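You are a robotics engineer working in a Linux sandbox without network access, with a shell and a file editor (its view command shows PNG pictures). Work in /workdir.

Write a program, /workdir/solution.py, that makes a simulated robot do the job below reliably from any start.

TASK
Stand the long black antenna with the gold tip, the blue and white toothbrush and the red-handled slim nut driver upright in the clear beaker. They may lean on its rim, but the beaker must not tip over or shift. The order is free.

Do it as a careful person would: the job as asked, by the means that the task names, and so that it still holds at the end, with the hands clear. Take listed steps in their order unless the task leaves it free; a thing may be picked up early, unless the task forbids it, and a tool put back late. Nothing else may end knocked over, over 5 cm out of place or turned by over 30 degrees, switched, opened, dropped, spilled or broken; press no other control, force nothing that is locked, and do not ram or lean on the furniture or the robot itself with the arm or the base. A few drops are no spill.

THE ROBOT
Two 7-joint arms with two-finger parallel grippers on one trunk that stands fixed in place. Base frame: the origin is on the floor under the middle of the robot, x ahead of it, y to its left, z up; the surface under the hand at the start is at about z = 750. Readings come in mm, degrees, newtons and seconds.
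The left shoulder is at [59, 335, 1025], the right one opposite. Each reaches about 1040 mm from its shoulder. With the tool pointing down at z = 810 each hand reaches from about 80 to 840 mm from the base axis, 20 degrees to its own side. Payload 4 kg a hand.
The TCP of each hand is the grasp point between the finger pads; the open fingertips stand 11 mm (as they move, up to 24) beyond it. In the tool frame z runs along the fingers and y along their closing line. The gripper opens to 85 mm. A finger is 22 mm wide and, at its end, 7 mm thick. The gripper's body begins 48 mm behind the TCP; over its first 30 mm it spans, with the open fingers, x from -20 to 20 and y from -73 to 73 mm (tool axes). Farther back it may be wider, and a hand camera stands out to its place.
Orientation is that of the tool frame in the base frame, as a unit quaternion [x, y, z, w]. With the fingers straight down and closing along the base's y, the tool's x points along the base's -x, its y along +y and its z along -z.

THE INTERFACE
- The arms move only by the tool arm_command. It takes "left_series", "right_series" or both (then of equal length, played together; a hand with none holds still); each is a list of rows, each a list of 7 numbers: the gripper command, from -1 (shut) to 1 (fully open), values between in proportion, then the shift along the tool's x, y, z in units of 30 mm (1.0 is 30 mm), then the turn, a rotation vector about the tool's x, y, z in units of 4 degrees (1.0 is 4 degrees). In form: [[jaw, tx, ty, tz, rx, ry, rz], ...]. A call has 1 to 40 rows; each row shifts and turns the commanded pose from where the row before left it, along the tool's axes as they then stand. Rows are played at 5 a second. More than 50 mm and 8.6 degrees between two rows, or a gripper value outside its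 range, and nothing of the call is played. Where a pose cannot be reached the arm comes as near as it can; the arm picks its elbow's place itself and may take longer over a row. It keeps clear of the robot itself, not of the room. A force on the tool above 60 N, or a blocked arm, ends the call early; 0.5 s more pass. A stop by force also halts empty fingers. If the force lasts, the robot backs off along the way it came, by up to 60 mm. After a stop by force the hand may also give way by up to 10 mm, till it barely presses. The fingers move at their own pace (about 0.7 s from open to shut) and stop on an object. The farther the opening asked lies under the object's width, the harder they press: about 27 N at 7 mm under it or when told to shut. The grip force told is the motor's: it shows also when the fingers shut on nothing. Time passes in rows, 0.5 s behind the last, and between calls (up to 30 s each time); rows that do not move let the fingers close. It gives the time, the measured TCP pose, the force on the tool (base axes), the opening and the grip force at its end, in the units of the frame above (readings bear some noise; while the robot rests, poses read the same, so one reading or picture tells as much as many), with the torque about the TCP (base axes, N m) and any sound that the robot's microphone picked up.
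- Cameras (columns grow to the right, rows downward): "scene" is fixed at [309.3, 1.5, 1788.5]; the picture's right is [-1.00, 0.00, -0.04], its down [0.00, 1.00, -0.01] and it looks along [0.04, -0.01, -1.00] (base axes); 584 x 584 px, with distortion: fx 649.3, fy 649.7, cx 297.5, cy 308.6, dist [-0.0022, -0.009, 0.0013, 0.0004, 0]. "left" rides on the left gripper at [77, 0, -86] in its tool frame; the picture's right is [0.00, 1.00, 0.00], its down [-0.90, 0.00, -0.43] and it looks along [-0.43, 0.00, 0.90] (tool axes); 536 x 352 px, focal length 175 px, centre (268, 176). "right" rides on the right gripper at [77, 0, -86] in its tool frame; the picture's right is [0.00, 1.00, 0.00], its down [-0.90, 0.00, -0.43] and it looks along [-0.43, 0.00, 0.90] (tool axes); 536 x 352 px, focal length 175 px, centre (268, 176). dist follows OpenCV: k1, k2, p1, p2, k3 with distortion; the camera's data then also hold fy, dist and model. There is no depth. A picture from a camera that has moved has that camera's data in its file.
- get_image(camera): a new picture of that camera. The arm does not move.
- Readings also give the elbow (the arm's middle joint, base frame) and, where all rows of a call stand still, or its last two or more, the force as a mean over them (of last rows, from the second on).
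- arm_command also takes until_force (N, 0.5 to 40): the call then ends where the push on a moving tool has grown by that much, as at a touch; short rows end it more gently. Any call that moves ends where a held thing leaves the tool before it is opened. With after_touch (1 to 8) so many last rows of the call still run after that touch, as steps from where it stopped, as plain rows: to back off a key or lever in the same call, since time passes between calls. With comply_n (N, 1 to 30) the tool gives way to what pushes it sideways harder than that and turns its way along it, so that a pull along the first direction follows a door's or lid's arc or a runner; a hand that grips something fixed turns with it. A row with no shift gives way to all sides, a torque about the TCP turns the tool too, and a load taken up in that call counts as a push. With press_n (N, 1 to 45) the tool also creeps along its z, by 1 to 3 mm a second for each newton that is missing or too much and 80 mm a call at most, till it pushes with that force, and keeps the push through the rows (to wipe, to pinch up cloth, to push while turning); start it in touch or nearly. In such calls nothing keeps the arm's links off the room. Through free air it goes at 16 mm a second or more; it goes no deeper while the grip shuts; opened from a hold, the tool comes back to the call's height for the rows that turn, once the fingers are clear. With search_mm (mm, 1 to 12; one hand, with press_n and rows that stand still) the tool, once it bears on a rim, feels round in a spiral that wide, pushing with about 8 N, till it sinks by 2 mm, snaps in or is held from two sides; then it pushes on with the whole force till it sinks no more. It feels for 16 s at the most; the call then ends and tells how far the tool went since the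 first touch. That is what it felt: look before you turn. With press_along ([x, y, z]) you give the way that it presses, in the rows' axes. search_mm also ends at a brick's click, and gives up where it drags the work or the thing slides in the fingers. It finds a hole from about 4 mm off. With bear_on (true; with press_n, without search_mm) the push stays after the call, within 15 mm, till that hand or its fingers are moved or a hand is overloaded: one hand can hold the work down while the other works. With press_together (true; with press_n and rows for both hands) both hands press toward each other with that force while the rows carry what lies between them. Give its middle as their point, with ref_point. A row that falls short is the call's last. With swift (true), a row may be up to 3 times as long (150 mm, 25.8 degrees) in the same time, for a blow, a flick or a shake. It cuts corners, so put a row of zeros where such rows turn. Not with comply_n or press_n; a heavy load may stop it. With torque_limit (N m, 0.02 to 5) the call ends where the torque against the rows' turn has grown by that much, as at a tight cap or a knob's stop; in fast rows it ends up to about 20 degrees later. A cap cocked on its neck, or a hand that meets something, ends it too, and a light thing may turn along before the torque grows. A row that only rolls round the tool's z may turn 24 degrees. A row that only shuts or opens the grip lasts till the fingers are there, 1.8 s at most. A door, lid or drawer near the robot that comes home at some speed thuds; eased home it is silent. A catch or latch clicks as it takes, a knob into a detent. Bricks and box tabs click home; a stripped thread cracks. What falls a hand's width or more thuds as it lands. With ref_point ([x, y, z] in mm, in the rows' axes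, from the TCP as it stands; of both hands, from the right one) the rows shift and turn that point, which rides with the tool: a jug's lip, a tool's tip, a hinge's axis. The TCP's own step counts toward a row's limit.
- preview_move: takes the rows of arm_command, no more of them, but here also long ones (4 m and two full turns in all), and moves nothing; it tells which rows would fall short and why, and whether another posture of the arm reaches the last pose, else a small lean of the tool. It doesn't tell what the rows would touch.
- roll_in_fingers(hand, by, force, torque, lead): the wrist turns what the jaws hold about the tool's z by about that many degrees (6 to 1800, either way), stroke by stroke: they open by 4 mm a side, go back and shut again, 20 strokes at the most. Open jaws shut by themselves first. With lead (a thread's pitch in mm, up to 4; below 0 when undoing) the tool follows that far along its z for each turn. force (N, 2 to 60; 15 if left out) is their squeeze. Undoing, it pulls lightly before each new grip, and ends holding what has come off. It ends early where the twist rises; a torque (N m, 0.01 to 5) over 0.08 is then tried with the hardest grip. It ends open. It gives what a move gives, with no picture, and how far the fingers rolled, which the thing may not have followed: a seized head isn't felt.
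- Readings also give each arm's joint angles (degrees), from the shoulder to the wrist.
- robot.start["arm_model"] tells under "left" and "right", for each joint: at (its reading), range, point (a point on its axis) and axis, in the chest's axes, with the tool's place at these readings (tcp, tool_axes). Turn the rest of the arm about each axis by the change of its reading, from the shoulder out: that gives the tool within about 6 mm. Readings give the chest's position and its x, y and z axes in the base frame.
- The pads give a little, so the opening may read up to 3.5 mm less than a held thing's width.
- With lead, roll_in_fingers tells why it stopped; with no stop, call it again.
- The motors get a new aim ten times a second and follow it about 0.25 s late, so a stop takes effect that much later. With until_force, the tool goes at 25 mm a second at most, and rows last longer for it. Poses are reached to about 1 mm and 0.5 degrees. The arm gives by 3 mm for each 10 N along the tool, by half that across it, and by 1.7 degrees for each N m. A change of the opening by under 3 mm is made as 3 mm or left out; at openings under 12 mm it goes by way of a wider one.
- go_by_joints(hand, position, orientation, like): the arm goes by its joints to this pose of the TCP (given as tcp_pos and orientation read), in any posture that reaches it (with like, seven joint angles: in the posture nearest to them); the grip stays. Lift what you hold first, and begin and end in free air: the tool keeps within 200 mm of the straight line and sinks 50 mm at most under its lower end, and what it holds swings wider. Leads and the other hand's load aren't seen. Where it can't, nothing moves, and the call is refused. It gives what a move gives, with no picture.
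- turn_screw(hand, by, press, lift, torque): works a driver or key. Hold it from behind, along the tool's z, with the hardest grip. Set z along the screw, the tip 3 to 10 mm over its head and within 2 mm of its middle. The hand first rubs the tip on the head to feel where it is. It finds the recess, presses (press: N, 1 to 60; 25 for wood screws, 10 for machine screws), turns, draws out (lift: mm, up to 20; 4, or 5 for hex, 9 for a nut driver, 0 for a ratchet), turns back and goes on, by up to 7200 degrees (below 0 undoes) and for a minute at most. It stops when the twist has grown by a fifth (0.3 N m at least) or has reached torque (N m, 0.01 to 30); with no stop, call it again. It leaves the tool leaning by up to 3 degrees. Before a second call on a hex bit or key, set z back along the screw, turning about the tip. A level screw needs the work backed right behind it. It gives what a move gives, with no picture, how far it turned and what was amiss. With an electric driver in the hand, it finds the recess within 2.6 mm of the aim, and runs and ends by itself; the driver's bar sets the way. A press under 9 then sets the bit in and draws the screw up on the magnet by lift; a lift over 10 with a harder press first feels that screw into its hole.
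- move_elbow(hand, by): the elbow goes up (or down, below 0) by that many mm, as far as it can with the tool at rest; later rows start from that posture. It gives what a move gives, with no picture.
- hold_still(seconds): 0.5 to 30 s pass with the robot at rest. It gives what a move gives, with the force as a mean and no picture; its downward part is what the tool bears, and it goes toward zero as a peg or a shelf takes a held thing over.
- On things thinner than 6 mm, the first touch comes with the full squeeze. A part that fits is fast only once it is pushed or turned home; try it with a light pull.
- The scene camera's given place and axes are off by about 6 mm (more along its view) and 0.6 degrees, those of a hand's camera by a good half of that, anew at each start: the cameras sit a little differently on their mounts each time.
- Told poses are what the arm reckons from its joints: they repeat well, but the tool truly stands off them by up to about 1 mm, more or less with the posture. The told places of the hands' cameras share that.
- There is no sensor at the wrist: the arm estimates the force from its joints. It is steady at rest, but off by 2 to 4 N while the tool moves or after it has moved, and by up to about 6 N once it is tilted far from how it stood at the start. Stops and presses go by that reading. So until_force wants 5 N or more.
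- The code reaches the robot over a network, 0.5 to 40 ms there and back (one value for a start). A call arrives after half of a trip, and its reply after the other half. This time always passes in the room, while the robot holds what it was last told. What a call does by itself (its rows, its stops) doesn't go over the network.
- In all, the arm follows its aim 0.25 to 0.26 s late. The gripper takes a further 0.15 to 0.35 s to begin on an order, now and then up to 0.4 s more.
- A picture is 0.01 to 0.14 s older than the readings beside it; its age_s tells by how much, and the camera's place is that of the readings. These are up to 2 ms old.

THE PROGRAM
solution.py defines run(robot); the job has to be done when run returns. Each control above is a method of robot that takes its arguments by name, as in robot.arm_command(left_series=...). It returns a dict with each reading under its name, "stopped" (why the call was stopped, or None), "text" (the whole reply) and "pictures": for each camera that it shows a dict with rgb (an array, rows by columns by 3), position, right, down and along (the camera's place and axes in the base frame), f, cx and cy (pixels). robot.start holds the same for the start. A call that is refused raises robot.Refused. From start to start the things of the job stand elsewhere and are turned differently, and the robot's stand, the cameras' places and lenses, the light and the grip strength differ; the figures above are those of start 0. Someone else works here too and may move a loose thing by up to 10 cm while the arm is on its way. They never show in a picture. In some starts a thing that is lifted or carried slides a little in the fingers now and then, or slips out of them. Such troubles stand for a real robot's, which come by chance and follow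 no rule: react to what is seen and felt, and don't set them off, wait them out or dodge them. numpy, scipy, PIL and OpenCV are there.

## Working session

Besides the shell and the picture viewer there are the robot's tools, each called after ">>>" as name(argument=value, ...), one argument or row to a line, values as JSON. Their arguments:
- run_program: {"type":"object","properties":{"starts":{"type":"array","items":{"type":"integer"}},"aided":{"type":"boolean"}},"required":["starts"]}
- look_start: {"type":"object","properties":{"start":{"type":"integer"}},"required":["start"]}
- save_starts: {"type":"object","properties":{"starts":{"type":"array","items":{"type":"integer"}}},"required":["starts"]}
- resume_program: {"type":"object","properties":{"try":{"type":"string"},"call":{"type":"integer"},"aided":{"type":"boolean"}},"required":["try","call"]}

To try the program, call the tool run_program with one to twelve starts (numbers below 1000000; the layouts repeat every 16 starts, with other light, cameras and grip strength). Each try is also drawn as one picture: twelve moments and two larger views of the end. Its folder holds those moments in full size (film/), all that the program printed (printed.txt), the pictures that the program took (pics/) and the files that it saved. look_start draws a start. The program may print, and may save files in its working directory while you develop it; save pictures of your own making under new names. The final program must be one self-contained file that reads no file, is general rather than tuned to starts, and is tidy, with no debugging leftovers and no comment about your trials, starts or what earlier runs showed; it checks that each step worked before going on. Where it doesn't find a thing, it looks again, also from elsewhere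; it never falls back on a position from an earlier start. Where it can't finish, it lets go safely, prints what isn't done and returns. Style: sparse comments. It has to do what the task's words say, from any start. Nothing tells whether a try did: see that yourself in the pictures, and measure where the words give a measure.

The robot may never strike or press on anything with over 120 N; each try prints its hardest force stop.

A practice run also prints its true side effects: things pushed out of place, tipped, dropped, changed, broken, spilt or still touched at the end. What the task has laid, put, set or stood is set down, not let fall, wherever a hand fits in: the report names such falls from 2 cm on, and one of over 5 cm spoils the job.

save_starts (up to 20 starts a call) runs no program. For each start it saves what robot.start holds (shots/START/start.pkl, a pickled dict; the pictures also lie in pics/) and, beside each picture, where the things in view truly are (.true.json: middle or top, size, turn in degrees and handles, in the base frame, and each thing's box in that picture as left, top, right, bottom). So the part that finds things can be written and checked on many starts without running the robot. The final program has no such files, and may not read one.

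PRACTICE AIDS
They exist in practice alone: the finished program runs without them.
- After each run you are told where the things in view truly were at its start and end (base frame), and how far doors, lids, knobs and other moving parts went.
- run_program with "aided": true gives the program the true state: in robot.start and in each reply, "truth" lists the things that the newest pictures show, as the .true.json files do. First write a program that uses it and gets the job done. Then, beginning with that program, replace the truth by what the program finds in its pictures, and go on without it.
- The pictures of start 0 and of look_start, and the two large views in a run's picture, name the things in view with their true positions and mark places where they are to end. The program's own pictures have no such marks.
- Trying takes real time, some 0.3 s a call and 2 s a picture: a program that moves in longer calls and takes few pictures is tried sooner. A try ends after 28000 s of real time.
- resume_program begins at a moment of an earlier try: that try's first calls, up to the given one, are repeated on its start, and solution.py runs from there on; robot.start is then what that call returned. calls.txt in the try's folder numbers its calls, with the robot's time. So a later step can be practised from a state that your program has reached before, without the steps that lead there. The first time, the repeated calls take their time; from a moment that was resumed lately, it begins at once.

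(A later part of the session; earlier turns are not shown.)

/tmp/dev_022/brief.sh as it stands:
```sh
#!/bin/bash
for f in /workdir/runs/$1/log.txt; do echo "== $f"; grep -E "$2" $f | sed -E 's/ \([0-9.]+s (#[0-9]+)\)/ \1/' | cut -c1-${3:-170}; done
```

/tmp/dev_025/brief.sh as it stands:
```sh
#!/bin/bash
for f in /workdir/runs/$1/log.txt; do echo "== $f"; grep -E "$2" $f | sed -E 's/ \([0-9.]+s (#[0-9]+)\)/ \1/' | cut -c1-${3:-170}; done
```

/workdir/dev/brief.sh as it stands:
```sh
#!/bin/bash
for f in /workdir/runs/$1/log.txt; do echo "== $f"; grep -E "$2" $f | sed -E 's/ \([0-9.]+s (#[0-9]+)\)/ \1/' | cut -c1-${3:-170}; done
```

>>> run_program(
  starts=[5067,328,329,330,331,332,333,334,335,336,337,338],
)

```text
start 5067: the program ran to its end; ended at 506 s after 220 calls; force stops 0; side effects: none; picture: runs/031_start5067/film.png
truly, at the start (base frame, mm): toothbrush middle [317.0, 36.0, 758.0], turned 92.0 degrees; beaker middle [517.0, -248.0, 785.0], turned 3.0 degrees; nut driver middle [446.0, 210.0, 759.0], turned -121.0 degrees; long antenna middle [511.0, -2.0, 755.0], turned -132.0 degrees; sponge middle [390.0, -430.0, 766.0]; front right bare motor middle [662.0, -334.0, 771.0], turned to -0.0 degrees (shut 0.0, open 360.0); third head strap link middle [720.0, -140.0, 762.0], turned to -0.0 degrees (shut -60.0, open 60.0)
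truly, at the end (base frame, mm): toothbrush middle [482.0, -234.0, 839.0], turned 164.0 degrees; beaker middle [517.0, -248.0, 785.0], turned 3.0 degrees; nut driver middle [522.0, -261.0, 831.0], turned 25.0 degrees; long antenna middle [550.0, -217.0, 855.0], turned -123.0 degrees; cleaning dish middle [390.0, -580.0, 763.0], turned 180.0 degrees; sponge middle [390.0, -430.0, 766.0]; pliers middle [422.0, -730.0, 758.0], turned -100.0 degrees; dish cloth middle [449.0, 470.0, 751.0], its own corners [[584.0, 631.0, 751.0], [290.0, 604.0, 752.0], [312.0, 311.0, 751.0], [610.0, 333.0, 752.0]], 100% lying open
truly, parts that move: front right bare motor turns from 0 (shut) to 360 (open) degrees: -0 at the start, -0 to -0 on the way, -0 at the end; third head strap link turns from -60 (shut) to 60 (open) degrees: -0 at the start, -0 to -0 on the way, -0 at the end; second head strap link turns from -60 (shut) to 60 (open) degrees: -0 at the start, -0 to -0 on the way, -0 at the end; rear right bare motor turns from 0 (shut) to 360 (open) degrees: -0 at the start, -0 to -0 on the way, -0 at the end; fourth head strap link turns from -60 (shut) to 60 (open) degrees: -0 at the start, -0 to -0 on the way, -0 at the end; front left bare motor turns from 0 (shut) to 360 (open) degrees: 0 at the start, 0 to 0 on the way, 0 at the end; rear left bare motor turns from 0 (shut) to 360 (open) degrees: 0 at the start, 0 to 0 on the way, 0 at the end; first head strap link turns from -60 (shut) to 60 (open) degrees: -0 at the start, -0 to -0 on the way, -0 at the end
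All three stand in the beaker.

start 328: the program ran to its end; ended at 493 s after 227 calls; force stops 0; side effects: none; picture: runs/031_start328/film.png
truly, at the start (base frame, mm): toothbrush middle [515.0, -112.0, 758.0], turned 158.0 degrees; beaker middle [665.0, -174.0, 785.0], turned 80.0 degrees; nut driver middle [660.0, 100.0, 759.0], turned 61.0 degrees; long antenna middle [719.0, 336.0, 755.0], turned -84.0 degrees; dish cloth middle [449.0, 470.0, 751.0], its own corners [[584.0, 631.0, 751.0], [290.0, 604.0, 752.0], [312.0, 311.0, 751.0], [610.0, 333.0, 752.0]], 100% lying open; sponge middle [390.0, -430.0, 766.0]; front right bare motor middle [662.0, -334.0, 771.0], turned to -0.0 degrees (shut 0.0, open 360.0)
truly, at the end (base frame, mm): toothbrush middle [638.0, -158.0, 842.0], turned 144.0 degrees; beaker middle [665.0, -174.0, 785.0], turned 80.0 degrees; nut driver middle [669.0, -189.0, 831.0], turned -28.0 degrees; long antenna middle [705.0, -151.0, 854.0], turned -146.0 degrees; cleaning dish middle [390.0, -580.0, 763.0], turned 180.0 degrees; sponge middle [390.0, -430.0, 766.0]; pliers middle [422.0, -730.0, 758.0], turned -100.0 degrees; dish cloth middle [449.0, 470.0, 751.0], its own corners [[584.0, 631.0, 751.0], [290.0, 604.0, 752.0], [312.0, 311.0, 751.0], [610.0, 333.0, 752.0]], 100% lying open
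truly, parts that move: front right bare motor turns from 0 (shut) to 360 (open) degrees: -0 at the start, -0 to -0 on the way, -0 at the end; third head strap link turns from -60 (shut) to 60 (open) degrees: -0 at the start, -0 to -0 on the way, -0 at the end; second head strap link turns from -60 (shut) to 60 (open) degrees: -0 at the start, -0 to -0 on the way, -0 at the end; first head strap link turns from -60 (shut) to 60 (open) degrees: -0 at the start, -0 to -0 on the way, -0 at the end; fourth head strap link turns from -60 (shut) to 60 (open) degrees: -0 at the start, -0 to -0 on the way, -0 at the end; fifth head strap link turns from -60 (shut) to 60 (open) degrees: -0 at the start, -0 to -0 on the way, -0 at the end; rear right bare motor turns from 0 (shut) to 360 (open) degrees: -0 at the start, -0 to -0 on the way, -0 at the end; sixth head strap link turns from -60 (shut) to 60 (open) degrees: -0 at the start, -0 to -0 on the way, -0 at the end
All three stand in the beaker.

start 329: the program ran to its end; ended at 577 s after 253 calls; force stops 0; side effects: none; picture: runs/031_start329/film.png
truly, at the start (base frame, mm): toothbrush middle [495.0, 25.0, 758.0], turned -79.0 degrees; beaker middle [432.0, -197.0, 785.0], turned -121.0 degrees; nut driver middle [262.0, 313.0, 759.0], turned -111.0 degrees; long antenna middle [483.0, 258.0, 755.0], turned 24.0 degrees; dish cloth middle [399.0, 570.0, 751.0], its own corners [[534.0, 731.0, 751.0], [240.0, 704.0, 752.0], [262.0, 411.0, 751.0], [560.0, 433.0, 752.0]], 100% lying open; front right bare motor middle [612.0, -234.0, 771.0], turned to -0.0 degrees (shut 0.0, open 360.0); third head strap link middle [670.0, -40.0, 762.0], turned to -0.0 degrees (shut -60.0, open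 60.0); second head strap link middle [683.0, -69.0, 762.0], turned to -0.0 degrees (shut -60.0, open 60.0); fourth head strap link middle [691.0, -14.0, 762.0], turned to -0.0 degrees (shut -60.0, open 60.0); first head strap link middle [709.0, -84.0, 762.0], turned to -0.0 degrees (shut -60.0, open 60.0); spiral cable wrap middle [708.0, -52.0, 756.0], turned 112.0 degrees
truly, at the end (base frame, mm): toothbrush middle [401.0, -180.0, 841.0], turned 156.0 degrees; beaker middle [432.0, -198.0, 785.0], turned -121.0 degrees; nut driver middle [437.0, -211.0, 831.0], turned 17.0 degrees; long antenna middle [477.0, -189.0, 855.0], turned -164.0 degrees; pliers middle [372.0, -630.0, 758.0], turned -100.0 degrees; cleaning dish middle [340.0, -480.0, 763.0], turned 180.0 degrees; dish cloth middle [399.0, 570.0, 751.0], its own corners [[534.0, 731.0, 751.0], [240.0, 704.0, 752.0], [262.0, 411.0, 751.0], [560.0, 433.0, 752.0]], 100% lying open; sponge middle [340.0, -330.0, 766.0]
truly, parts that move: front right bare motor turns from 0 (shut) to 360 (open) degrees: -0 at the start, -0 to -0 on the way, -0 at the end; third head strap link turns from -60 (shut) to 60 (open) degrees: -0 at the start, -0 to -0 on the way, -0 at the end; second head strap link turns from -60 (shut) to 60 (open) degrees: -0 at the start, -0 to -0 on the way, -0 at the end; fourth head strap link turns from -60 (shut) to 60 (open) degrees: -0 at the start, -0 to -0 on the way, -0 at the end; first head strap link turns from -60 (shut) to 60 (open) degrees: -0 at the start, -0 to -0 on the way, -0 at the end; front left bare motor turns from 0 (shut) to 360 (open) degrees: 0 at the start, 0 to 0 on the way, 0 at the end; rear right bare motor turns from 0 (shut) to 360 (open) degrees: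 -0 at the start, -0 to -0 on the way, -0 at the end; rear left bare motor turns from 0 (shut) to 360 (open) degrees: 0 at the start, 0 to 0 on the way, 0 at the end
All three stand in the beaker.

start 330: the program ran to its end; ended at 500 s after 231 calls; force stops 0; side effects: none; picture: runs/031_start330/film.png
truly, at the start (base frame, mm): toothbrush middle [529.0, 109.0, 758.0], turned 83.0 degrees; beaker middle [421.0, -62.0, 785.0], turned 50.0 degrees; nut driver middle [396.0, 260.0, 759.0], turned -95.0 degrees; long antenna middle [306.0, 175.0, 755.0], turned -84.0 degrees; dish cloth middle [399.0, 520.0, 751.0], its own corners [[534.0, 681.0, 751.0], [240.0, 654.0, 752.0], [262.0, 361.0, 751.0], [560.0, 383.0, 752.0]], 100% lying open
truly, at the end (base frame, mm): toothbrush middle [456.0, -65.0, 843.0], turned -8.0 degrees; beaker middle [421.0, -63.0, 785.0], turned 50.0 degrees; nut driver middle [413.0, -52.0, 831.0], turned 160.0 degrees; long antenna middle [391.0, -98.0, 855.0], turned 49.0 degrees; cleaning dish middle [340.0, -530.0, 763.0], turned 180.0 degrees; pliers middle [372.0, -680.0, 758.0], turned -100.0 degrees; dish cloth middle [399.0, 520.0, 751.0], its own corners [[534.0, 681.0, 751.0], [240.0, 654.0, 752.0], [262.0, 361.0, 751.0], [560.0, 383.0, 752.0]], 100% lying open; sponge middle [340.0, -380.0, 766.0]
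truly, parts that move: third head strap link turns from -60 (shut) to 60 (open) degrees: -0 at the start, -0 to -0 on the way, -0 at the end; second head strap link turns from -60 (shut) to 60 (open) degrees: -0 at the start, -0 to -0 on the way, -0 at the end; fourth head strap link turns from -60 (shut) to 60 (open) degrees: -0 at the start, -0 to -0 on the way, -0 at the end; first head strap link turns from -60 (shut) to 60 (open) degrees: -0 at the start, -0 to -0 on the way, -0 at the end; front right bare motor turns from 0 (shut) to 360 (open) degrees: -0 at the start, -0 to -0 on the way, -0 at the end; fifth head strap link turns from -60 (shut) to 60 (open) degrees: -0 at the start, -0 to -0 on the way, -0 at the end; sixth head strap link turns from -60 (shut) to 60 (open) degrees: -0 at the start, -0 to -0 on the way, -0 at the end; seventh head strap link turns from -60 (shut) to 60 (open) degrees: -0 at the start, -0 to -0 on the way, -0 at the end
All three stand in the beaker.

start 331: the program ran to its end; ended at 495 s after 215 calls; force stops 0; side effects: none; picture: runs/031_start331/film.png
truly, at the start (base frame, mm): toothbrush middle [317.0, 36.0, 758.0], turned 92.0 degrees; beaker middle [517.0, -248.0, 785.0], turned 3.0 degrees; nut driver middle [446.0, 210.0, 759.0], turned -121.0 degrees; long antenna middle [511.0, -2.0, 755.0], turned -132.0 degrees; front right bare motor middle [662.0, -334.0, 771.0], turned to -0.0 degrees (shut 0.0, open 360.0); third head strap link middle [720.0, -140.0, 762.0], turned to -0.0 degrees (shut -60.0, open 60.0); second head strap link middle [733.0, -169.0, 762.0], turned to -0.0 degrees (shut -60.0, open 60.0); fourth head strap link middle [741.0, -114.0, 762.0], turned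 to -0.0 degrees (shut -60.0, open 60.0); first head strap link middle [759.0, -184.0, 762.0], turned to -0.0 degrees (shut -60.0, open 60.0); sponge middle [390.0, -430.0, 766.0]; spiral cable wrap middle [758.0, -152.0, 756.0], turned 112.0 degrees; fifth head strap link middle [776.0, -107.0, 762.0], turned to -0.0 degrees (shut -60.0, open 60.0); rear right bare motor middle [804.0, -288.0, 771.0], turned to -0.0 degrees (shut 0.0, open 360.0); sixth head strap link middle [808.0, -112.0, 762.0], turned to -0.0 degrees (shut -60.0, open 60.0); bare quadcopter middle [765.0, -388.0, 780.0], turned -162.0 degrees; seventh head strap link middle [838.0, -102.0, 761.0], turned to -0.0 degrees (shut -60.0, open 60.0)
truly, at the end (base frame, mm): toothbrush middle [485.0, -237.0, 840.0], turned 169.0 degrees; beaker middle [517.0, -248.0, 785.0], turned 3.0 degrees; nut driver middle [524.0, -262.0, 831.0], turned 6.0 degrees; long antenna middle [562.0, -239.0, 854.0], turned -162.0 degrees; cleaning dish middle [390.0, -580.0, 763.0], turned 180.0 degrees; sponge middle [390.0, -430.0, 766.0]; pliers middle [422.0, -730.0, 758.0], turned -100.0 degrees; dish cloth middle [449.0, 470.0, 751.0], its own corners [[584.0, 631.0, 751.0], [290.0, 604.0, 752.0], [312.0, 311.0, 751.0], [610.0, 333.0, 752.0]], 100% lying open
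truly, parts that move: front right bare motor turns from 0 (shut) to 360 (open) degrees: -0 at the start, -0 to -0 on the way, -0 at the end; third head strap link turns from -60 (shut) to 60 (open) degrees: -0 at the start, -0 to -0 on the way, -0 at the end; second head strap link turns from -60 (shut) to 60 (open) degrees: -0 at the start, -0 to -0 on the way, -0 at the end; fourth head strap link turns from -60 (shut) to 60 (open) degrees: -0 at the start, -0 to -0 on the way, -0 at the end; first head strap link turns from -60 (shut) to 60 (open) degrees: -0 at the start, -0 to -0 on the way, -0 at the end; fifth head strap link turns from -60 (shut) to 60 (open) degrees: -0 at the start, -0 to -0 on the way, -0 at the end; rear right bare motor turns from 0 (shut) to 360 (open) degrees: -0 at the start, -0 to -0 on the way, -0 at the end; sixth head strap link turns from -60 (shut) to 60 (open) degrees: -0 at the start, -0 to -0 on the way, -0 at the end
All three stand in the beaker.

start 332: the program ran to its end; ended at 527 s after 232 calls; force stops 0; side effects: none; picture: runs/031_start332/film.png
truly, at the start (base frame, mm): toothbrush middle [538.0, -105.0, 758.0], turned 123.0 degrees; beaker middle [388.0, -222.0, 785.0], turned 117.0 degrees; nut driver middle [257.0, 188.0, 759.0], turned -26.0 degrees; long antenna middle [622.0, 144.0, 755.0], turned -27.0 degrees; front right bare motor middle [612.0, -284.0, 771.0], turned to -0.0 degrees (shut 0.0, open 360.0); third head strap link middle [670.0, -90.0, 762.0], turned to -0.0 degrees (shut -60.0, open 60.0); second head strap link middle [683.0, -119.0, 762.0], turned to -0.0 degrees (shut -60.0, open 60.0); sponge middle [340.0, -380.0, 766.0]; fourth head strap link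 middle [691.0, -64.0, 762.0], turned to -0.0 degrees (shut -60.0, open 60.0)
truly, at the end (base frame, mm): toothbrush middle [367.0, -195.0, 842.0], turned 133.0 degrees; beaker middle [388.0, -222.0, 785.0], turned 117.0 degrees; nut driver middle [389.0, -236.0, 831.0], turned 54.0 degrees; long antenna middle [431.0, -225.0, 855.0], turned -159.0 degrees; cleaning dish middle [340.0, -530.0, 763.0], turned 180.0 degrees; pliers middle [372.0, -680.0, 758.0], turned -100.0 degrees; dish cloth middle [399.0, 520.0, 751.0], its own corners [[534.0, 681.0, 751.0], [240.0, 654.0, 752.0], [262.0, 361.0, 751.0], [560.0, 383.0, 752.0]], 100% lying open; sponge middle [340.0, -380.0, 766.0]
truly, parts that move: front right bare motor turns from 0 (shut) to 360 (open) degrees: -0 at the start, -0 to -0 on the way, -0 at the end; third head strap link turns from -60 (shut) to 60 (open) degrees: -0 at the start, -0 to -0 on the way, -0 at the end; second head strap link turns from -60 (shut) to 60 (open) degrees: -0 at the start, -0 to -0 on the way, -0 at the end; fourth head strap link turns from -60 (shut) to 60 (open) degrees: -0 at the start, -0 to -0 on the way, -0 at the end; first head strap link turns from -60 (shut) to 60 (open) degrees: -0 at the start, -0 to -0 on the way, -0 at the end; rear right bare motor turns from 0 (shut) to 360 (open) degrees: -0 at the start, -0 to -0 on the way, -0 at the end; fifth head strap link turns from -60 (shut) to 60 (open) degrees: -0 at the start, -0 to -0 on the way, -0 at the end; front left bare motor turns from 0 (shut) to 360 (open) degrees: 0 at the start, 0 to 0 on the way, 0 at the end
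All three stand in the beaker.

start 333: the program ran to its end; ended at 495 s after 222 calls; force stops 0; side effects: none; picture: runs/031_start333/film.png
truly, at the start (base frame, mm): toothbrush middle [588.0, 42.0, 758.0], turned -180.0 degrees; beaker middle [362.0, 16.0, 785.0], turned 74.0 degrees; nut driver middle [375.0, 313.0, 759.0], turned -175.0 degrees; long antenna middle [586.0, 256.0, 755.0], turned -143.0 degrees; front right bare motor middle [612.0, -234.0, 771.0], turned to -0.0 degrees (shut 0.0, open 360.0); third head strap link middle [670.0, -40.0, 762.0], turned to -0.0 degrees (shut -60.0, open 60.0); second head strap link middle [683.0, -69.0, 762.0], turned to -0.0 degrees (shut -60.0, open 60.0); fourth head strap link middle [691.0, -14.0, 762.0], turned to -0.0 degrees (shut -60.0, open 60.0); first head strap link middle [709.0, -84.0, 762.0], turned to -0.0 degrees (shut -60.0, open 60.0); dish cloth middle [399.0, 570.0, 751.0], its own corners [[534.0, 731.0, 751.0], [240.0, 704.0, 752.0], [262.0, 411.0, 751.0], [560.0, 433.0, 752.0]], 100% lying open; spiral cable wrap middle [708.0, -52.0, 756.0], turned 112.0 degrees
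truly, at the end (base frame, mm): toothbrush middle [336.0, 34.0, 840.0], turned 164.0 degrees; beaker middle [364.0, 17.0, 785.0], turned 71.0 degrees; nut driver middle [364.0, 4.0, 831.0], turned -31.0 degrees; long antenna middle [408.0, 22.0, 855.0], turned -162.0 degrees; pliers middle [372.0, -630.0, 758.0], turned -100.0 degrees; cleaning dish middle [340.0, -480.0, 763.0], turned 180.0 degrees; dish cloth middle [399.0, 570.0, 751.0], its own corners [[534.0, 731.0, 751.0], [240.0, 704.0, 752.0], [262.0, 411.0, 751.0], [560.0, 433.0, 752.0]], 100% lying open; sponge middle [340.0, -330.0, 766.0]
truly, parts that move: front right bare motor turns from 0 (shut) to 360 (open) degrees: -0 at the start, -0 to -0 on the way, -0 at the end; third head strap link turns from -60 (shut) to 60 (open) degrees: -0 at the start, -0 to -0 on the way, -0 at the end; second head strap link turns from -60 (shut) to 60 (open) degrees: -0 at the start, -0 to -0 on the way, -0 at the end; fourth head strap link turns from -60 (shut) to 60 (open) degrees: -0 at the start, -0 to -0 on the way, -0 at the end; first head strap link turns from -60 (shut) to 60 (open) degrees: -0 at the start, -0 to -0 on the way, -0 at the end; front left bare motor turns from 0 (shut) to 360 (open) degrees: 0 at the start, 0 to 0 on the way, 0 at the end; rear right bare motor turns from 0 (shut) to 360 (open) degrees: -0 at the start, -0 to -0 on the way, -0 at the end; rear left bare motor turns from 0 (shut) to 360 (open) degrees: 0 at the start, 0 to 0 on the way, 0 at the end
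All three stand in the beaker.

start 334: the program ran to its end; ended at 960 s after 447 calls; force stops 0; side effects: none; picture: runs/031_start334/film.png
truly, at the start (base frame, mm): toothbrush middle [435.0, -207.0, 758.0], turned 64.0 degrees; beaker middle [281.0, -243.0, 785.0], turned 23.0 degrees; nut driver middle [618.0, 43.0, 759.0], turned -145.0 degrees; long antenna middle [358.0, 29.0, 755.0], turned 10.0 degrees; sponge middle [340.0, -380.0, 766.0]; front right bare motor middle [612.0, -284.0, 771.0], turned to -0.0 degrees (shut 0.0, open 360.0); cleaning dish middle [340.0, -530.0, 763.0], turned 180.0 degrees; front left bare motor middle [663.0, -442.0, 771.0], turned to 0.0 degrees (shut 0.0, open 360.0); bare quadcopter middle [715.0, -338.0, 780.0], turned -162.0 degrees
truly, at the end (base frame, mm): toothbrush middle [261.0, -219.0, 845.0], turned 130.0 degrees; beaker middle [281.0, -243.0, 785.0], turned 23.0 degrees; nut driver middle [277.0, -256.0, 831.0], turned -55.0 degrees; long antenna middle [327.0, -248.0, 855.0], turned -172.0 degrees; cleaning dish middle [340.0, -530.0, 763.0], turned 180.0 degrees; pliers middle [372.0, -680.0, 758.0], turned -100.0 degrees; dish cloth middle [399.0, 520.0, 751.0], its own corners [[534.0, 681.0, 751.0], [240.0, 654.0, 752.0], [262.0, 361.0, 751.0], [560.0, 383.0, 752.0]], 100% lying open; sponge middle [340.0, -380.0, 766.0]; alcohol bottle middle [440.0, -900.0, 824.0], turned 150.0 degrees
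truly, parts that move: front right bare motor turns from 0 (shut) to 360 (open) degrees: -0 at the start, -0 to -0 on the way, -0 at the end; front left bare motor turns from 0 (shut) to 360 (open) degrees: 0 at the start, 0 to 0 on the way, -0 at the end; second head strap link turns from -60 (shut) to 60 (open) degrees: -0 at the start, -0 to 0.5 on the way, 0.5 at the end; third head strap link turns from -60 (shut) to 60 (open) degrees: -0 at the start, -0.3 to 0.1 on the way, -0.1 at the end; first head strap link turns from -60 (shut) to 60 (open) degrees: -0 at the start, -0.5 to 2.7 on the way, 2.7 at the end; rear right bare motor turns from 0 (shut) to 360 (open) degrees: -0 at the start, -3 to -0 on the way, -3 at the end; fourth head strap link turns from -60 (shut) to 60 (open) degrees: -0 at the start, -1.4 to -0 on the way, -1.4 at the end; fifth head strap link turns from -60 (shut) to 60 (open) degrees: -0 at the start, -0.3 to -0 on the way, -0.3 at the end
Setback: the nut driver is not in the fingers
Setback: the toothbrush is not in the fingers
Setback: the right hand did not get down to the toothbrush
Setback: the fingers landed on something beside the toothbrush
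Setback: the toothbrush is not in the fingers
All three stand in the beaker.

start 335: the program ran to its end; ended at 480 s after 212 calls; force stops 0; side effects: none; picture: runs/031_start335/film.png
truly, at the start (base frame, mm): toothbrush middle [486.0, -168.0, 758.0], turned -106.0 degrees; beaker middle [308.0, -47.0, 785.0], turned 121.0 degrees; nut driver middle [368.0, 93.0, 759.0], turned -94.0 degrees; long antenna middle [586.0, 119.0, 755.0], turned -117.0 degrees; front right bare motor middle [612.0, -84.0, 771.0], turned to -0.0 degrees (shut 0.0, open 360.0); front left bare motor middle [663.0, -242.0, 771.0], turned to 0.0 degrees (shut 0.0, open 360.0); sponge middle [340.0, -180.0, 766.0]; bare quadcopter middle [716.0, -138.0, 780.0], turned -162.0 degrees; third head strap link middle [670.0, 110.0, 762.0], turned to -0.0 degrees (shut -60.0, open 60.0); fourth head strap link middle [691.0, 136.0, 762.0], turned to -0.0 degrees (shut -60.0, open 60.0); cleaning dish middle [340.0, -330.0, 763.0], turned 180.0 degrees; second head strap link middle [683.0, 81.0, 762.0], turned to -0.0 degrees (shut -60.0, open 60.0); fifth head strap link middle [726.0, 143.0, 762.0], turned to -0.0 degrees (shut -60.0, open 60.0); spiral cable wrap middle [708.0, 98.0, 756.0], turned 112.0 degrees; first head strap link middle [709.0, 66.0, 762.0], turned to -0.0 degrees (shut -60.0, open 60.0); sixth head strap link middle [758.0, 138.0, 762.0], turned to -0.0 degrees (shut -60.0, open 60.0)
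truly, at the end (base frame, mm): toothbrush middle [285.0, -18.0, 838.0], turned 141.0 degrees; beaker middle [308.0, -47.0, 785.0], turned 121.0 degrees; nut driver middle [304.0, -58.0, 831.0], turned 150.0 degrees; long antenna middle [354.0, -55.0, 854.0], turned 179.0 degrees; alcohol bottle middle [440.0, -700.0, 824.0], turned 150.0 degrees; pliers middle [372.0, -480.0, 758.0], turned -100.0 degrees; cleaning dish middle [340.0, -330.0, 763.0], turned 180.0 degrees; third right small parts cabinet drawer middle [354.0, -955.0, 852.0], slid to 0.0 (shut 0.0, open 125.0); insulating tape middle [580.0, -680.0, 759.0], turned 180.0 degrees
truly, parts that move: front right bare motor turns from 0 (shut) to 360 (open) degrees: -0 at the start, -0 to -0 on the way, -0 at the end; front left bare motor turns from 0 (shut) to 360 (open) degrees: 0 at the start, 0 to 0 on the way, 0 at the end; third head strap link turns from -60 (shut) to 60 (open) degrees: -0 at the start, -0 to -0 on the way, -0 at the end; fourth head strap link turns from -60 (shut) to 60 (open) degrees: -0 at the start, -0 to -0 on the way, -0 at the end; second head strap link turns from -60 (shut) to 60 (open) degrees: -0 at the start, -0 to -0 on the way, -0 at the end; fifth head strap link turns from -60 (shut) to 60 (open) degrees: -0 at the start, -0 to -0 on the way, -0 at the end; first head strap link turns from -60 (shut) to 60 (open) degrees: -0 at the start, -0 to -0 on the way, -0 at the end; sixth head strap link turns from -60 (shut) to 60 (open) degrees: -0 at the start, -0 to -0 on the way, -0 at the end
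All three stand in the beaker.

start 336: the program ran to its end; ended at 574 s after 250 calls; force stops 0; side effects: none; picture: runs/031_start336/film.png
truly, at the start (base frame, mm): toothbrush middle [336.0, 83.0, 758.0], turned -79.0 degrees; beaker middle [333.0, -63.0, 785.0], turned 81.0 degrees; nut driver middle [517.0, -123.0, 759.0], turned -83.0 degrees; long antenna middle [619.0, 91.0, 755.0], turned 97.0 degrees; front right bare motor middle [612.0, -284.0, 771.0], turned to -0.0 degrees (shut 0.0, open 360.0); third head strap link middle [670.0, -89.0, 762.0], turned to -0.0 degrees (shut -60.0, open 60.0); second head strap link middle [683.0, -118.0, 762.0], turned to -0.0 degrees (shut -60.0, open 60.0); sponge middle [340.0, -380.0, 766.0]; fourth head strap link middle [691.0, -63.0, 762.0], turned to -0.0 degrees (shut -60.0, open 60.0); first head strap link middle [709.0, -134.0, 762.0], turned to -0.0 degrees (shut -60.0, open 60.0); spiral cable wrap middle [708.0, -102.0, 756.0], turned 112.0 degrees; fifth head strap link middle [726.0, -57.0, 762.0], turned to -0.0 degrees (shut -60.0, open 60.0)
truly, at the end (base frame, mm): toothbrush middle [308.0, -36.0, 839.0], turned 148.0 degrees; beaker middle [333.0, -63.0, 785.0], turned 81.0 degrees; nut driver middle [327.0, -76.0, 831.0], turned -72.0 degrees; long antenna middle [379.0, -64.0, 854.0], turned -159.0 degrees; cleaning dish middle [340.0, -530.0, 763.0], turned -180.0 degrees; pliers middle [372.0, -680.0, 758.0], turned -100.0 degrees; dish cloth middle [399.0, 520.0, 751.0], its own corners [[533.0, 681.0, 751.0], [239.0, 654.0, 752.0], [262.0, 361.0, 751.0], [560.0, 384.0, 752.0]], 100% lying open; sponge middle [340.0, -380.0, 766.0]
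truly, parts that move: front right bare motor turns from 0 (shut) to 360 (open) degrees: -0 at the start, -0 to -0 on the way, -0 at the end; third head strap link turns from -60 (shut) to 60 (open) degrees: -0 at the start, -0 to -0 on the way, -0 at the end; second head strap link turns from -60 (shut) to 60 (open) degrees: -0 at the start, -0 to -0 on the way, -0 at the end; fourth head strap link turns from -60 (shut) to 60 (open) degrees: -0 at the start, -0 to -0 on the way, -0 at the end; first head strap link turns from -60 (shut) to 60 (open) degrees: -0 at the start, -0 to -0 on the way, -0 at the end; fifth head strap link turns from -60 (shut) to 60 (open) degrees: -0 at the start, -0 to -0 on the way, -0 at the end; sixth head strap link turns from -60 (shut) to 60 (open) degrees: -0 at the start, -0 to -0 on the way, -0 at the end; seventh head strap link turns from -60 (shut) to 60 (open) degrees: -0 at the start, -0 to -0 on the way, -0 at the end
All three stand in the beaker.

start 337: the program ran to its end; ended at 821 s after 382 calls; force stops 0; side effects: none; picture: runs/031_start337/film.png
truly, at the start (base frame, mm): toothbrush middle [503.0, -220.0, 758.0], turned -121.0 degrees; beaker middle [413.0, -16.0, 785.0], turned 115.0 degrees; nut driver middle [673.0, 69.0, 759.0], turned 97.0 degrees; long antenna middle [471.0, 284.0, 755.0], turned 9.0 degrees; front right bare motor middle [612.0, -284.0, 771.0], turned to -0.0 degrees (shut 0.0, open 360.0); third head strap link middle [670.0, -90.0, 762.0], turned to -0.0 degrees (shut -60.0, open 60.0); sponge middle [340.0, -380.0, 766.0]; second head strap link middle [683.0, -119.0, 762.0], turned to -0.0 degrees (shut -60.0, open 60.0); fourth head strap link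 middle [691.0, -64.0, 762.0], turned to -0.0 degrees (shut -60.0, open 60.0); first head strap link middle [709.0, -134.0, 762.0], turned to -0.0 degrees (shut -60.0, open 60.0); spiral cable wrap middle [708.0, -102.0, 756.0], turned 112.0 degrees
truly, at the end (base frame, mm): toothbrush middle [440.0, -33.0, 845.0], turned -27.0 degrees; beaker middle [414.0, -16.0, 785.0], turned 115.0 degrees; nut driver middle [406.0, -26.0, 831.0], turned -45.0 degrees; long antenna middle [458.0, -5.0, 855.0], turned -138.0 degrees; cleaning dish middle [340.0, -530.0, 763.0], turned 180.0 degrees; pliers middle [372.0, -680.0, 758.0], turned -100.0 degrees; dish cloth middle [399.0, 520.0, 751.0], its own corners [[534.0, 681.0, 751.0], [240.0, 654.0, 752.0], [262.0, 361.0, 751.0], [560.0, 383.0, 752.0]], 100% lying open; sponge middle [340.0, -380.0, 766.0]
truly, parts that move: front right bare motor turns from 0 (shut) to 360 (open) degrees: -0 at the start, -0 to -0 on the way, -0 at the end; third head strap link turns from -60 (shut) to 60 (open) degrees: -0 at the start, -0 to -0 on the way, -0 at the end; second head strap link turns from -60 (shut) to 60 (open) degrees: -0 at the start, -0 to -0 on the way, -0 at the end; fourth head strap link turns from -60 (shut) to 60 (open) degrees: -0 at the start, -0 to -0 on the way, -0 at the end; first head strap link turns from -60 (shut) to 60 (open) degrees: -0 at the start, -0 to -0 on the way, -0 at the end; fifth head strap link turns from -60 (shut) to 60 (open) degrees: -0 at the start, -0 to -0 on the way, -0 at the end; sixth head strap link turns from -60 (shut) to 60 (open) degrees: -0 at the start, -0 to -0 on the way, -0 at the end; eighth head strap link turns from -60 (shut) to 60 (open) degrees: -0 at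 the start, -0 to -0 on the way, -0 at the end
Setback: the nut driver is not in the fingers
Setback: the nut driver is not in the fingers
Setback: the antenna is not in the fingers
All three stand in the beaker.

start 338: the program ran to its end; ended at 757 s after 343 calls; force stops 0; side effects: none; picture: runs/031_start338/film.png
truly, at the start (base frame, mm): toothbrush middle [402.0, 83.0, 758.0], turned 76.0 degrees; beaker middle [429.0, -93.0, 785.0], turned 153.0 degrees; nut driver middle [592.0, 25.0, 759.0], turned 64.0 degrees; long antenna middle [454.0, 269.0, 755.0], turned -160.0 degrees; front right bare motor middle [612.0, -284.0, 771.0], turned to -0.0 degrees (shut 0.0, open 360.0); third head strap link middle [670.0, -89.0, 762.0], turned to -0.0 degrees (shut -60.0, open 60.0); second head strap link middle [683.0, -118.0, 762.0], turned to -0.0 degrees (shut -60.0, open 60.0); fourth head strap link middle [691.0, -63.0, 762.0], turned to -0.0 degrees (shut -60.0, open 60.0); first head strap link middle [709.0, -134.0, 762.0], turned to -0.0 degrees (shut -60.0, open 60.0); spiral cable wrap middle [708.0, -102.0, 756.0], turned 112.0 degrees; sponge middle [340.0, -380.0, 766.0]; fifth head strap link middle [726.0, -57.0, 762.0], turned to -0.0 degrees (shut -60.0, open 60.0); sixth head strap link middle [758.0, -61.0, 762.0], turned to -0.0 degrees (shut -60.0, open 60.0); rear right bare motor middle [754.0, -237.0, 771.0], turned to -0.0 degrees (shut 0.0, open 360.0); bare quadcopter middle [716.0, -338.0, 780.0], turned -162.0 degrees
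truly, at the end (base frame, mm): toothbrush middle [400.0, -74.0, 841.0], turned 153.0 degrees; beaker middle [429.0, -93.0, 785.0], turned 153.0 degrees; nut driver middle [433.0, -107.0, 831.0], turned -20.0 degrees; long antenna middle [472.0, -80.0, 855.0], turned -160.0 degrees; cleaning dish middle [340.0, -530.0, 763.0], turned -180.0 degrees; pliers middle [372.0, -680.0, 758.0], turned -100.0 degrees; dish cloth middle [399.0, 520.0, 751.0], its own corners [[533.0, 681.0, 751.0], [239.0, 654.0, 752.0], [262.0, 361.0, 751.0], [560.0, 384.0, 752.0]], 100% lying open; sponge middle [340.0, -380.0, 766.0]
truly, parts that move: front right bare motor turns from 0 (shut) to 360 (open) degrees: -0 at the start, -0 to -0 on the way, -0 at the end; third head strap link turns from -60 (shut) to 60 (open) degrees: -0 at the start, -0 to -0 on the way, -0 at the end; second head strap link turns from -60 (shut) to 60 (open) degrees: -0 at the start, -0 to -0 on the way, -0 at the end; fourth head strap link turns from -60 (shut) to 60 (open) degrees: -0 at the start, -0 to -0 on the way, -0 at the end; first head strap link turns from -60 (shut) to 60 (open) degrees: -0 at the start, -0 to -0 on the way, -0 at the end; fifth head strap link turns from -60 (shut) to 60 (open) degrees: -0 at the start, -0 to -0 on the way, -0 at the end; sixth head strap link turns from -60 (shut) to 60 (open) degrees: -0 at the start, -0 to -0 on the way, -0 at the end; rear right bare motor turns from 0 (shut) to 360 (open) degrees: -0 at the start, -0 to -0 on the way, -0 at the end
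Setback: the toothbrush is not in the fingers
Setback: the toothbrush is not in the fingers
All three stand in the beaker.
```

```bash
cd /workdir; dev/brief.sh '031_start334' "PRINT|STOP|BARRED|REFUSED|pick |plan |SLIP|resting|laying|has_moved|wide=True|Trace|any_grasp" 220; dev/brief.sh '031_start333' "PRINT|STOP|BARRED|REFUSED|pick |plan |SLIP|resting|laying|has_moved|held|Trace|beaker|lower|IN " 220
```

```text
== /workdir/runs/031_start334/log.txt
[  81] plan nut driver (0.8, 'left', 118, 0, -1) #35
[ 124] pick nut driver True w6.1 F38.4 z23.9 #51
[ 127]   STOP 53 arm_command stopped in row 7 (left hand): the held thing left the tool; the commanded p | None
[ 127] SLIP nut driver mid [616.  42. 855.] axis [-0.8 -0.6  0. ]
[ 127] PRINT Setback: the nut driver is not in the fingers
[ 191] fit_resting nut driver q0.56 flat0.54 ends[[699.0, -34.0, 759.0], [556.0, -98.0, 761.0]]  #87
[ 191] plan nut driver (1.2, 'left', 104, 0, -1) #87
[ 240] pick nut driver True w5.7 F38.3 z23.9 #105
[ 281]   STOP 126 arm_command stopped in row 9 (left hand): the force on the tool changed by as much as w | None
[ 323] plan antenna (2.4, 'left', 115, 0, -1) #149
[ 356] pick antenna True w6.7 F40.2 z24.0 #161
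[ 449] plan toothbrush (4.2, 'left', 125, 0, -1) #206
[ 489] pick toothbrush True w10.1 F40.8 z24.2 #218
[ 499]   STOP 223 go_by_joints stopped (left hand): the held thing left the tool; the commanded pose is no | None
[ 499] SLIP toothbrush mid [ 539. -114.  926.] axis [ 0.8 -0.1  0.6]
[ 499] PRINT Setback: the toothbrush is not in the fingers
[ 584] fit_resting toothbrush q0.60 flat0.57 ends[[678.0, -133.0, 757.0], [825.0, -253.0, 759.0]]  #263
[ 584] plan toothbrush None #263
[ 584] any_grasp toothbrush (2.9, 'right', 62, 0, -1) #263
[ 596] PRINT Setback: the right hand did not get down to the toothbrush
[ 597] plan toothbrush None #270
[ 597] any_grasp toothbrush (3.0, 'right', 62, 0, 1) #270
[ 618]   STOP 281 arm_command stopped in row 7 (right hand): the force on the tool changed by as much as  | None
[ 619] PRINT Setback: the fingers landed on something beside the toothbrush
[ 650] fit_resting toothbrush q0.62 flat0.59 ends[[678.0, -132.0, 757.0], [825.0, -252.0, 759.0]]  #300
[ 650] plan toothbrush None #300
[ 650] any_grasp toothbrush (3.0, 'right', 50, 0, -1) #300
[ 668] pick toothbrush True w15.1 F40.5 z23.7 #311
[ 672] laying [390.  -15.  776.8] #313
[ 686]   STOP 318 arm_command stopped in row 13 (right hand): the force on the tool changed by as much as | None
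[ 701] fit_resting toothbrush q0.63 flat0.59 ends[[344.0, -13.0, 756.0], [534.0, -12.0, 758.0]]  #327
[ 701] plan toothbrush (3.5, 'left', 138, 0, -1) #327
[ 739] pick toothbrush True w8.8 F40.8 z24.1 #345
[ 746]   STOP 348 go_by_joints stopped (left hand): the held thing left the tool; the commanded pose is no | None
[ 746] SLIP toothbrush mid [440. -31. 903.] axis [0.9 0.3 0.1]
[ 746] PRINT Setback: the toothbrush is not in the fingers
[ 834] fit_resting toothbrush q0.73 flat0.60 ends[[514.0, -9.0, 758.0], [695.0, 49.0, 761.0]]  #393
[ 834] plan toothbrush (4.4, 'left', 125, 0, -1) #393
[ 858] pick toothbrush True w10.1 F40.9 z23.8 #404
[ 960] PRINT All three stand in the beaker.
== /workdir/runs/031_start333/log.txt
[  20] recognise beaker [362.7  15.9 795. ] yaw0 q0.89 e0.76  #9
[  54] fit_beaker find_beaker [362.5  16. ] q0.76 #28
[  54] find_beaker beaker [362.5  16. ]  mounts [array([ 0.8, -0.9,  0.2]), array([ 2.8,  0. , -2.9])] #28
[  79] plan nut driver (1.5, 'right', 118, 0, -1) #36
[ 121] pick nut driver True w5.9 F39.0 z24.0 #54
[ 148] fit_beaker check_hold [362.9  15.6] q0.46 #69
[ 148] fit_held nut driver wide=False q0.49 0.41 ev4.1 d[1.8 0.  0.6] r[-0.   0.5  0.2] mid[408.1 -76.7 935.8] foot[408.5 -76.6 857.8] lean0.3@-158  #69
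[ 148] check_hold True beaker [362.5  16. ] w5.6  #69
[ 150] fit_beaker check_hold [362.8  15.7] q0.47 #71
[ 150] fit_held nut driver wide=False q0.50 0.42 ev3.9 d[ 0.2  0.  -1.5] r[ 0.  -0.2 -0. ] mid[362.1   1.5 918.4] foot[362.3   1.8 840.4] lean0.3@-122  #71
[ 150] check_hold True beaker [362.5  16. ] w5.6  #71
[ 155] fit_beaker check_hold [362.8  15.5] q0.49 #73
[ 155] fit_held nut driver wide=False q0.49 0.48 ev3.2 d[ 0.6 -0.   0.3] r[-0.  -0.6 -0. ] mid[361.7   2.1 878.5] foot[361.    3.2 800.5] lean1.0@-59  #73
[ 155] check_hold True beaker [362.5  16. ] w5.6  #73
[ 162]   STOP 76 arm_command stopped in row 9 (right hand): the force on the tool changed by as much as  | None
[ 163] lower True foot[  0.3 -12.7   4.1] lean2.5@-93 want foot[  0.  -13.7   6.3] lean2.0@-90 F[3.6, 2.8, 1.9] #77
[ 209] fit_beaker check_beaker [363.3  15.6] q0.52 #99
      IN nut driver foot[  0.5 -13.9   3.1] lean1.1@40 mid[364.5   2.9 831.1]  lost=[] #99
[ 209] check_beaker beaker [362.9  15.8]  #99
[ 209] plan antenna (5.0, 'left', 115, 0, -1) #99
[ 240] pick antenna True w6.6 F40.1 z24.3 #115
[ 270] fit_beaker check_hold [362.9  16.3] q0.43 #129
[ 270] fit_held antenna wide=False q0.71 0.63 ev11.8 d[-3.  -0.4  0.3] r[ 0.7 -0.  -0.2] mid[391.  109.1 955.9] foot[386.7 109.  853. ] lean1.4@4  #129
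[ 270] check_hold True beaker [362.9  15.8] w7.7  #129
[ 274] fit_beaker check_hold [362.9  16.1] q0.43 #131
[ 274] fit_held antenna wide=False q0.64 0.51 ev9.5 d[-0.2 -0.  -0.1] r[-6.5  0.4  0. ] mid[382.8  19.2 943.7] foot[378.6  19.7 840.7] lean1.4@-3  #131
[ 274] check_hold True beaker [362.9  15.8] w7.7  #131
[ 281] fit_beaker check_hold [362.9  16.1] q0.44 #134
[ 281] fit_held antenna wide=False q0.62 0.60 ev7.9 d[-1.9 -0.3  0.1] r[-4.1 -0.3 -0.2] mid[382.3  18.9 900.3] foot[378.5  18.1 797.3] lean1.4@27  #134
[ 281] check_hold True beaker [362.9  15.8] w7.7  #134
[ 290] lower True foot[12.6  3.   3. ] lean10.6@10 want foot[13.2  2.3  6.6] lean10.3@10 F[0.8, -0.5, -1.4] #137
[ 344] fit_beaker check_beaker [365.5  17.5] q0.49 #163
      IN nut driver foot[  0.5 -11.8   3.1] lean1.0@167 mid[364.6   6.  831.1] 
      IN antenna foot[17.   1.4  3.4] lean6.8@16 mid[395.9  22.4 855.5]  lost=[] #163
[ 344] check_beaker beaker [365.5  17.5]  #163
[ 344] plan toothbrush (2.8, 'left', 125, 0, -1) #163
[ 383] pick toothbrush True w10.1 F41.0 z24.4 #176
[ 411] fit_beaker check_hold [365.6  16.4] q0.63 #189
[ 411] fit_held toothbrush wide=False q0.30 0.14 ev2.3 d[0.6 0.  2.1] r[0.  0.9 0. ] mid[348.9 127.2 950.3] foot[362.3 124.1 856.3] lean8.4@167  #189
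[ 411] check_hold True beaker [365.5  17.5] w10.1  #189
[ 416] fit_beaker check_hold [364.4  16.7] q0.64 #191
[ 416] fit_held toothbrush wide=False q0.31 0.24 ev2.4 d[-0.9 -0.  -0.8] r[-0.  -0.6  0. ] mid[341.1  33.4 933.1] foot[354.   27.3 839.2] lean8.6@155  #191
[ 416] check_hold True beaker [365.5  17.5] w10.1  #191
[ 422] fit_beaker check_hold [364.3  16.8] q0.62 #194
[ 422] fit_held toothbrush wide=False q0.43 0.41 ev3.4 d[-1.5 -0.  -0.7] r[ 0.   0.7 -0. ] mid[347.7  33.2 891.2] foot[361.6  30.1 797.3] lean8.6@167  #194
[ 422] check_hold True beaker [365.5  17.5] w10.1  #194
[ 432] lower True foot[1.5 7.5 2.8] lean17.1@160 want foot[1.7 7.9 6.9] lean17.1@160 F[1.8, -1.2, 1.3] #197
[ 475] fit_beaker check_beaker [363.8  16.4] q0.58 #218
      IN nut driver foot[ -3.5 -11.1   3.2] lean1.4@-16 mid[363.    5.3 831.2] 
      IN antenna foot[16.7  0.7  3.4] lean6.8@19 mid[394.4  21.7 855.5] 
      IN toothbrush foot[10.6  4.6  4.4] lean25.3@168 mid[335.6  30.3 840.3]  lost=[] #218
[ 475] check_beaker beaker [364.6  16.9]  #218
[ 495] PRINT All three stand in the beaker.
```

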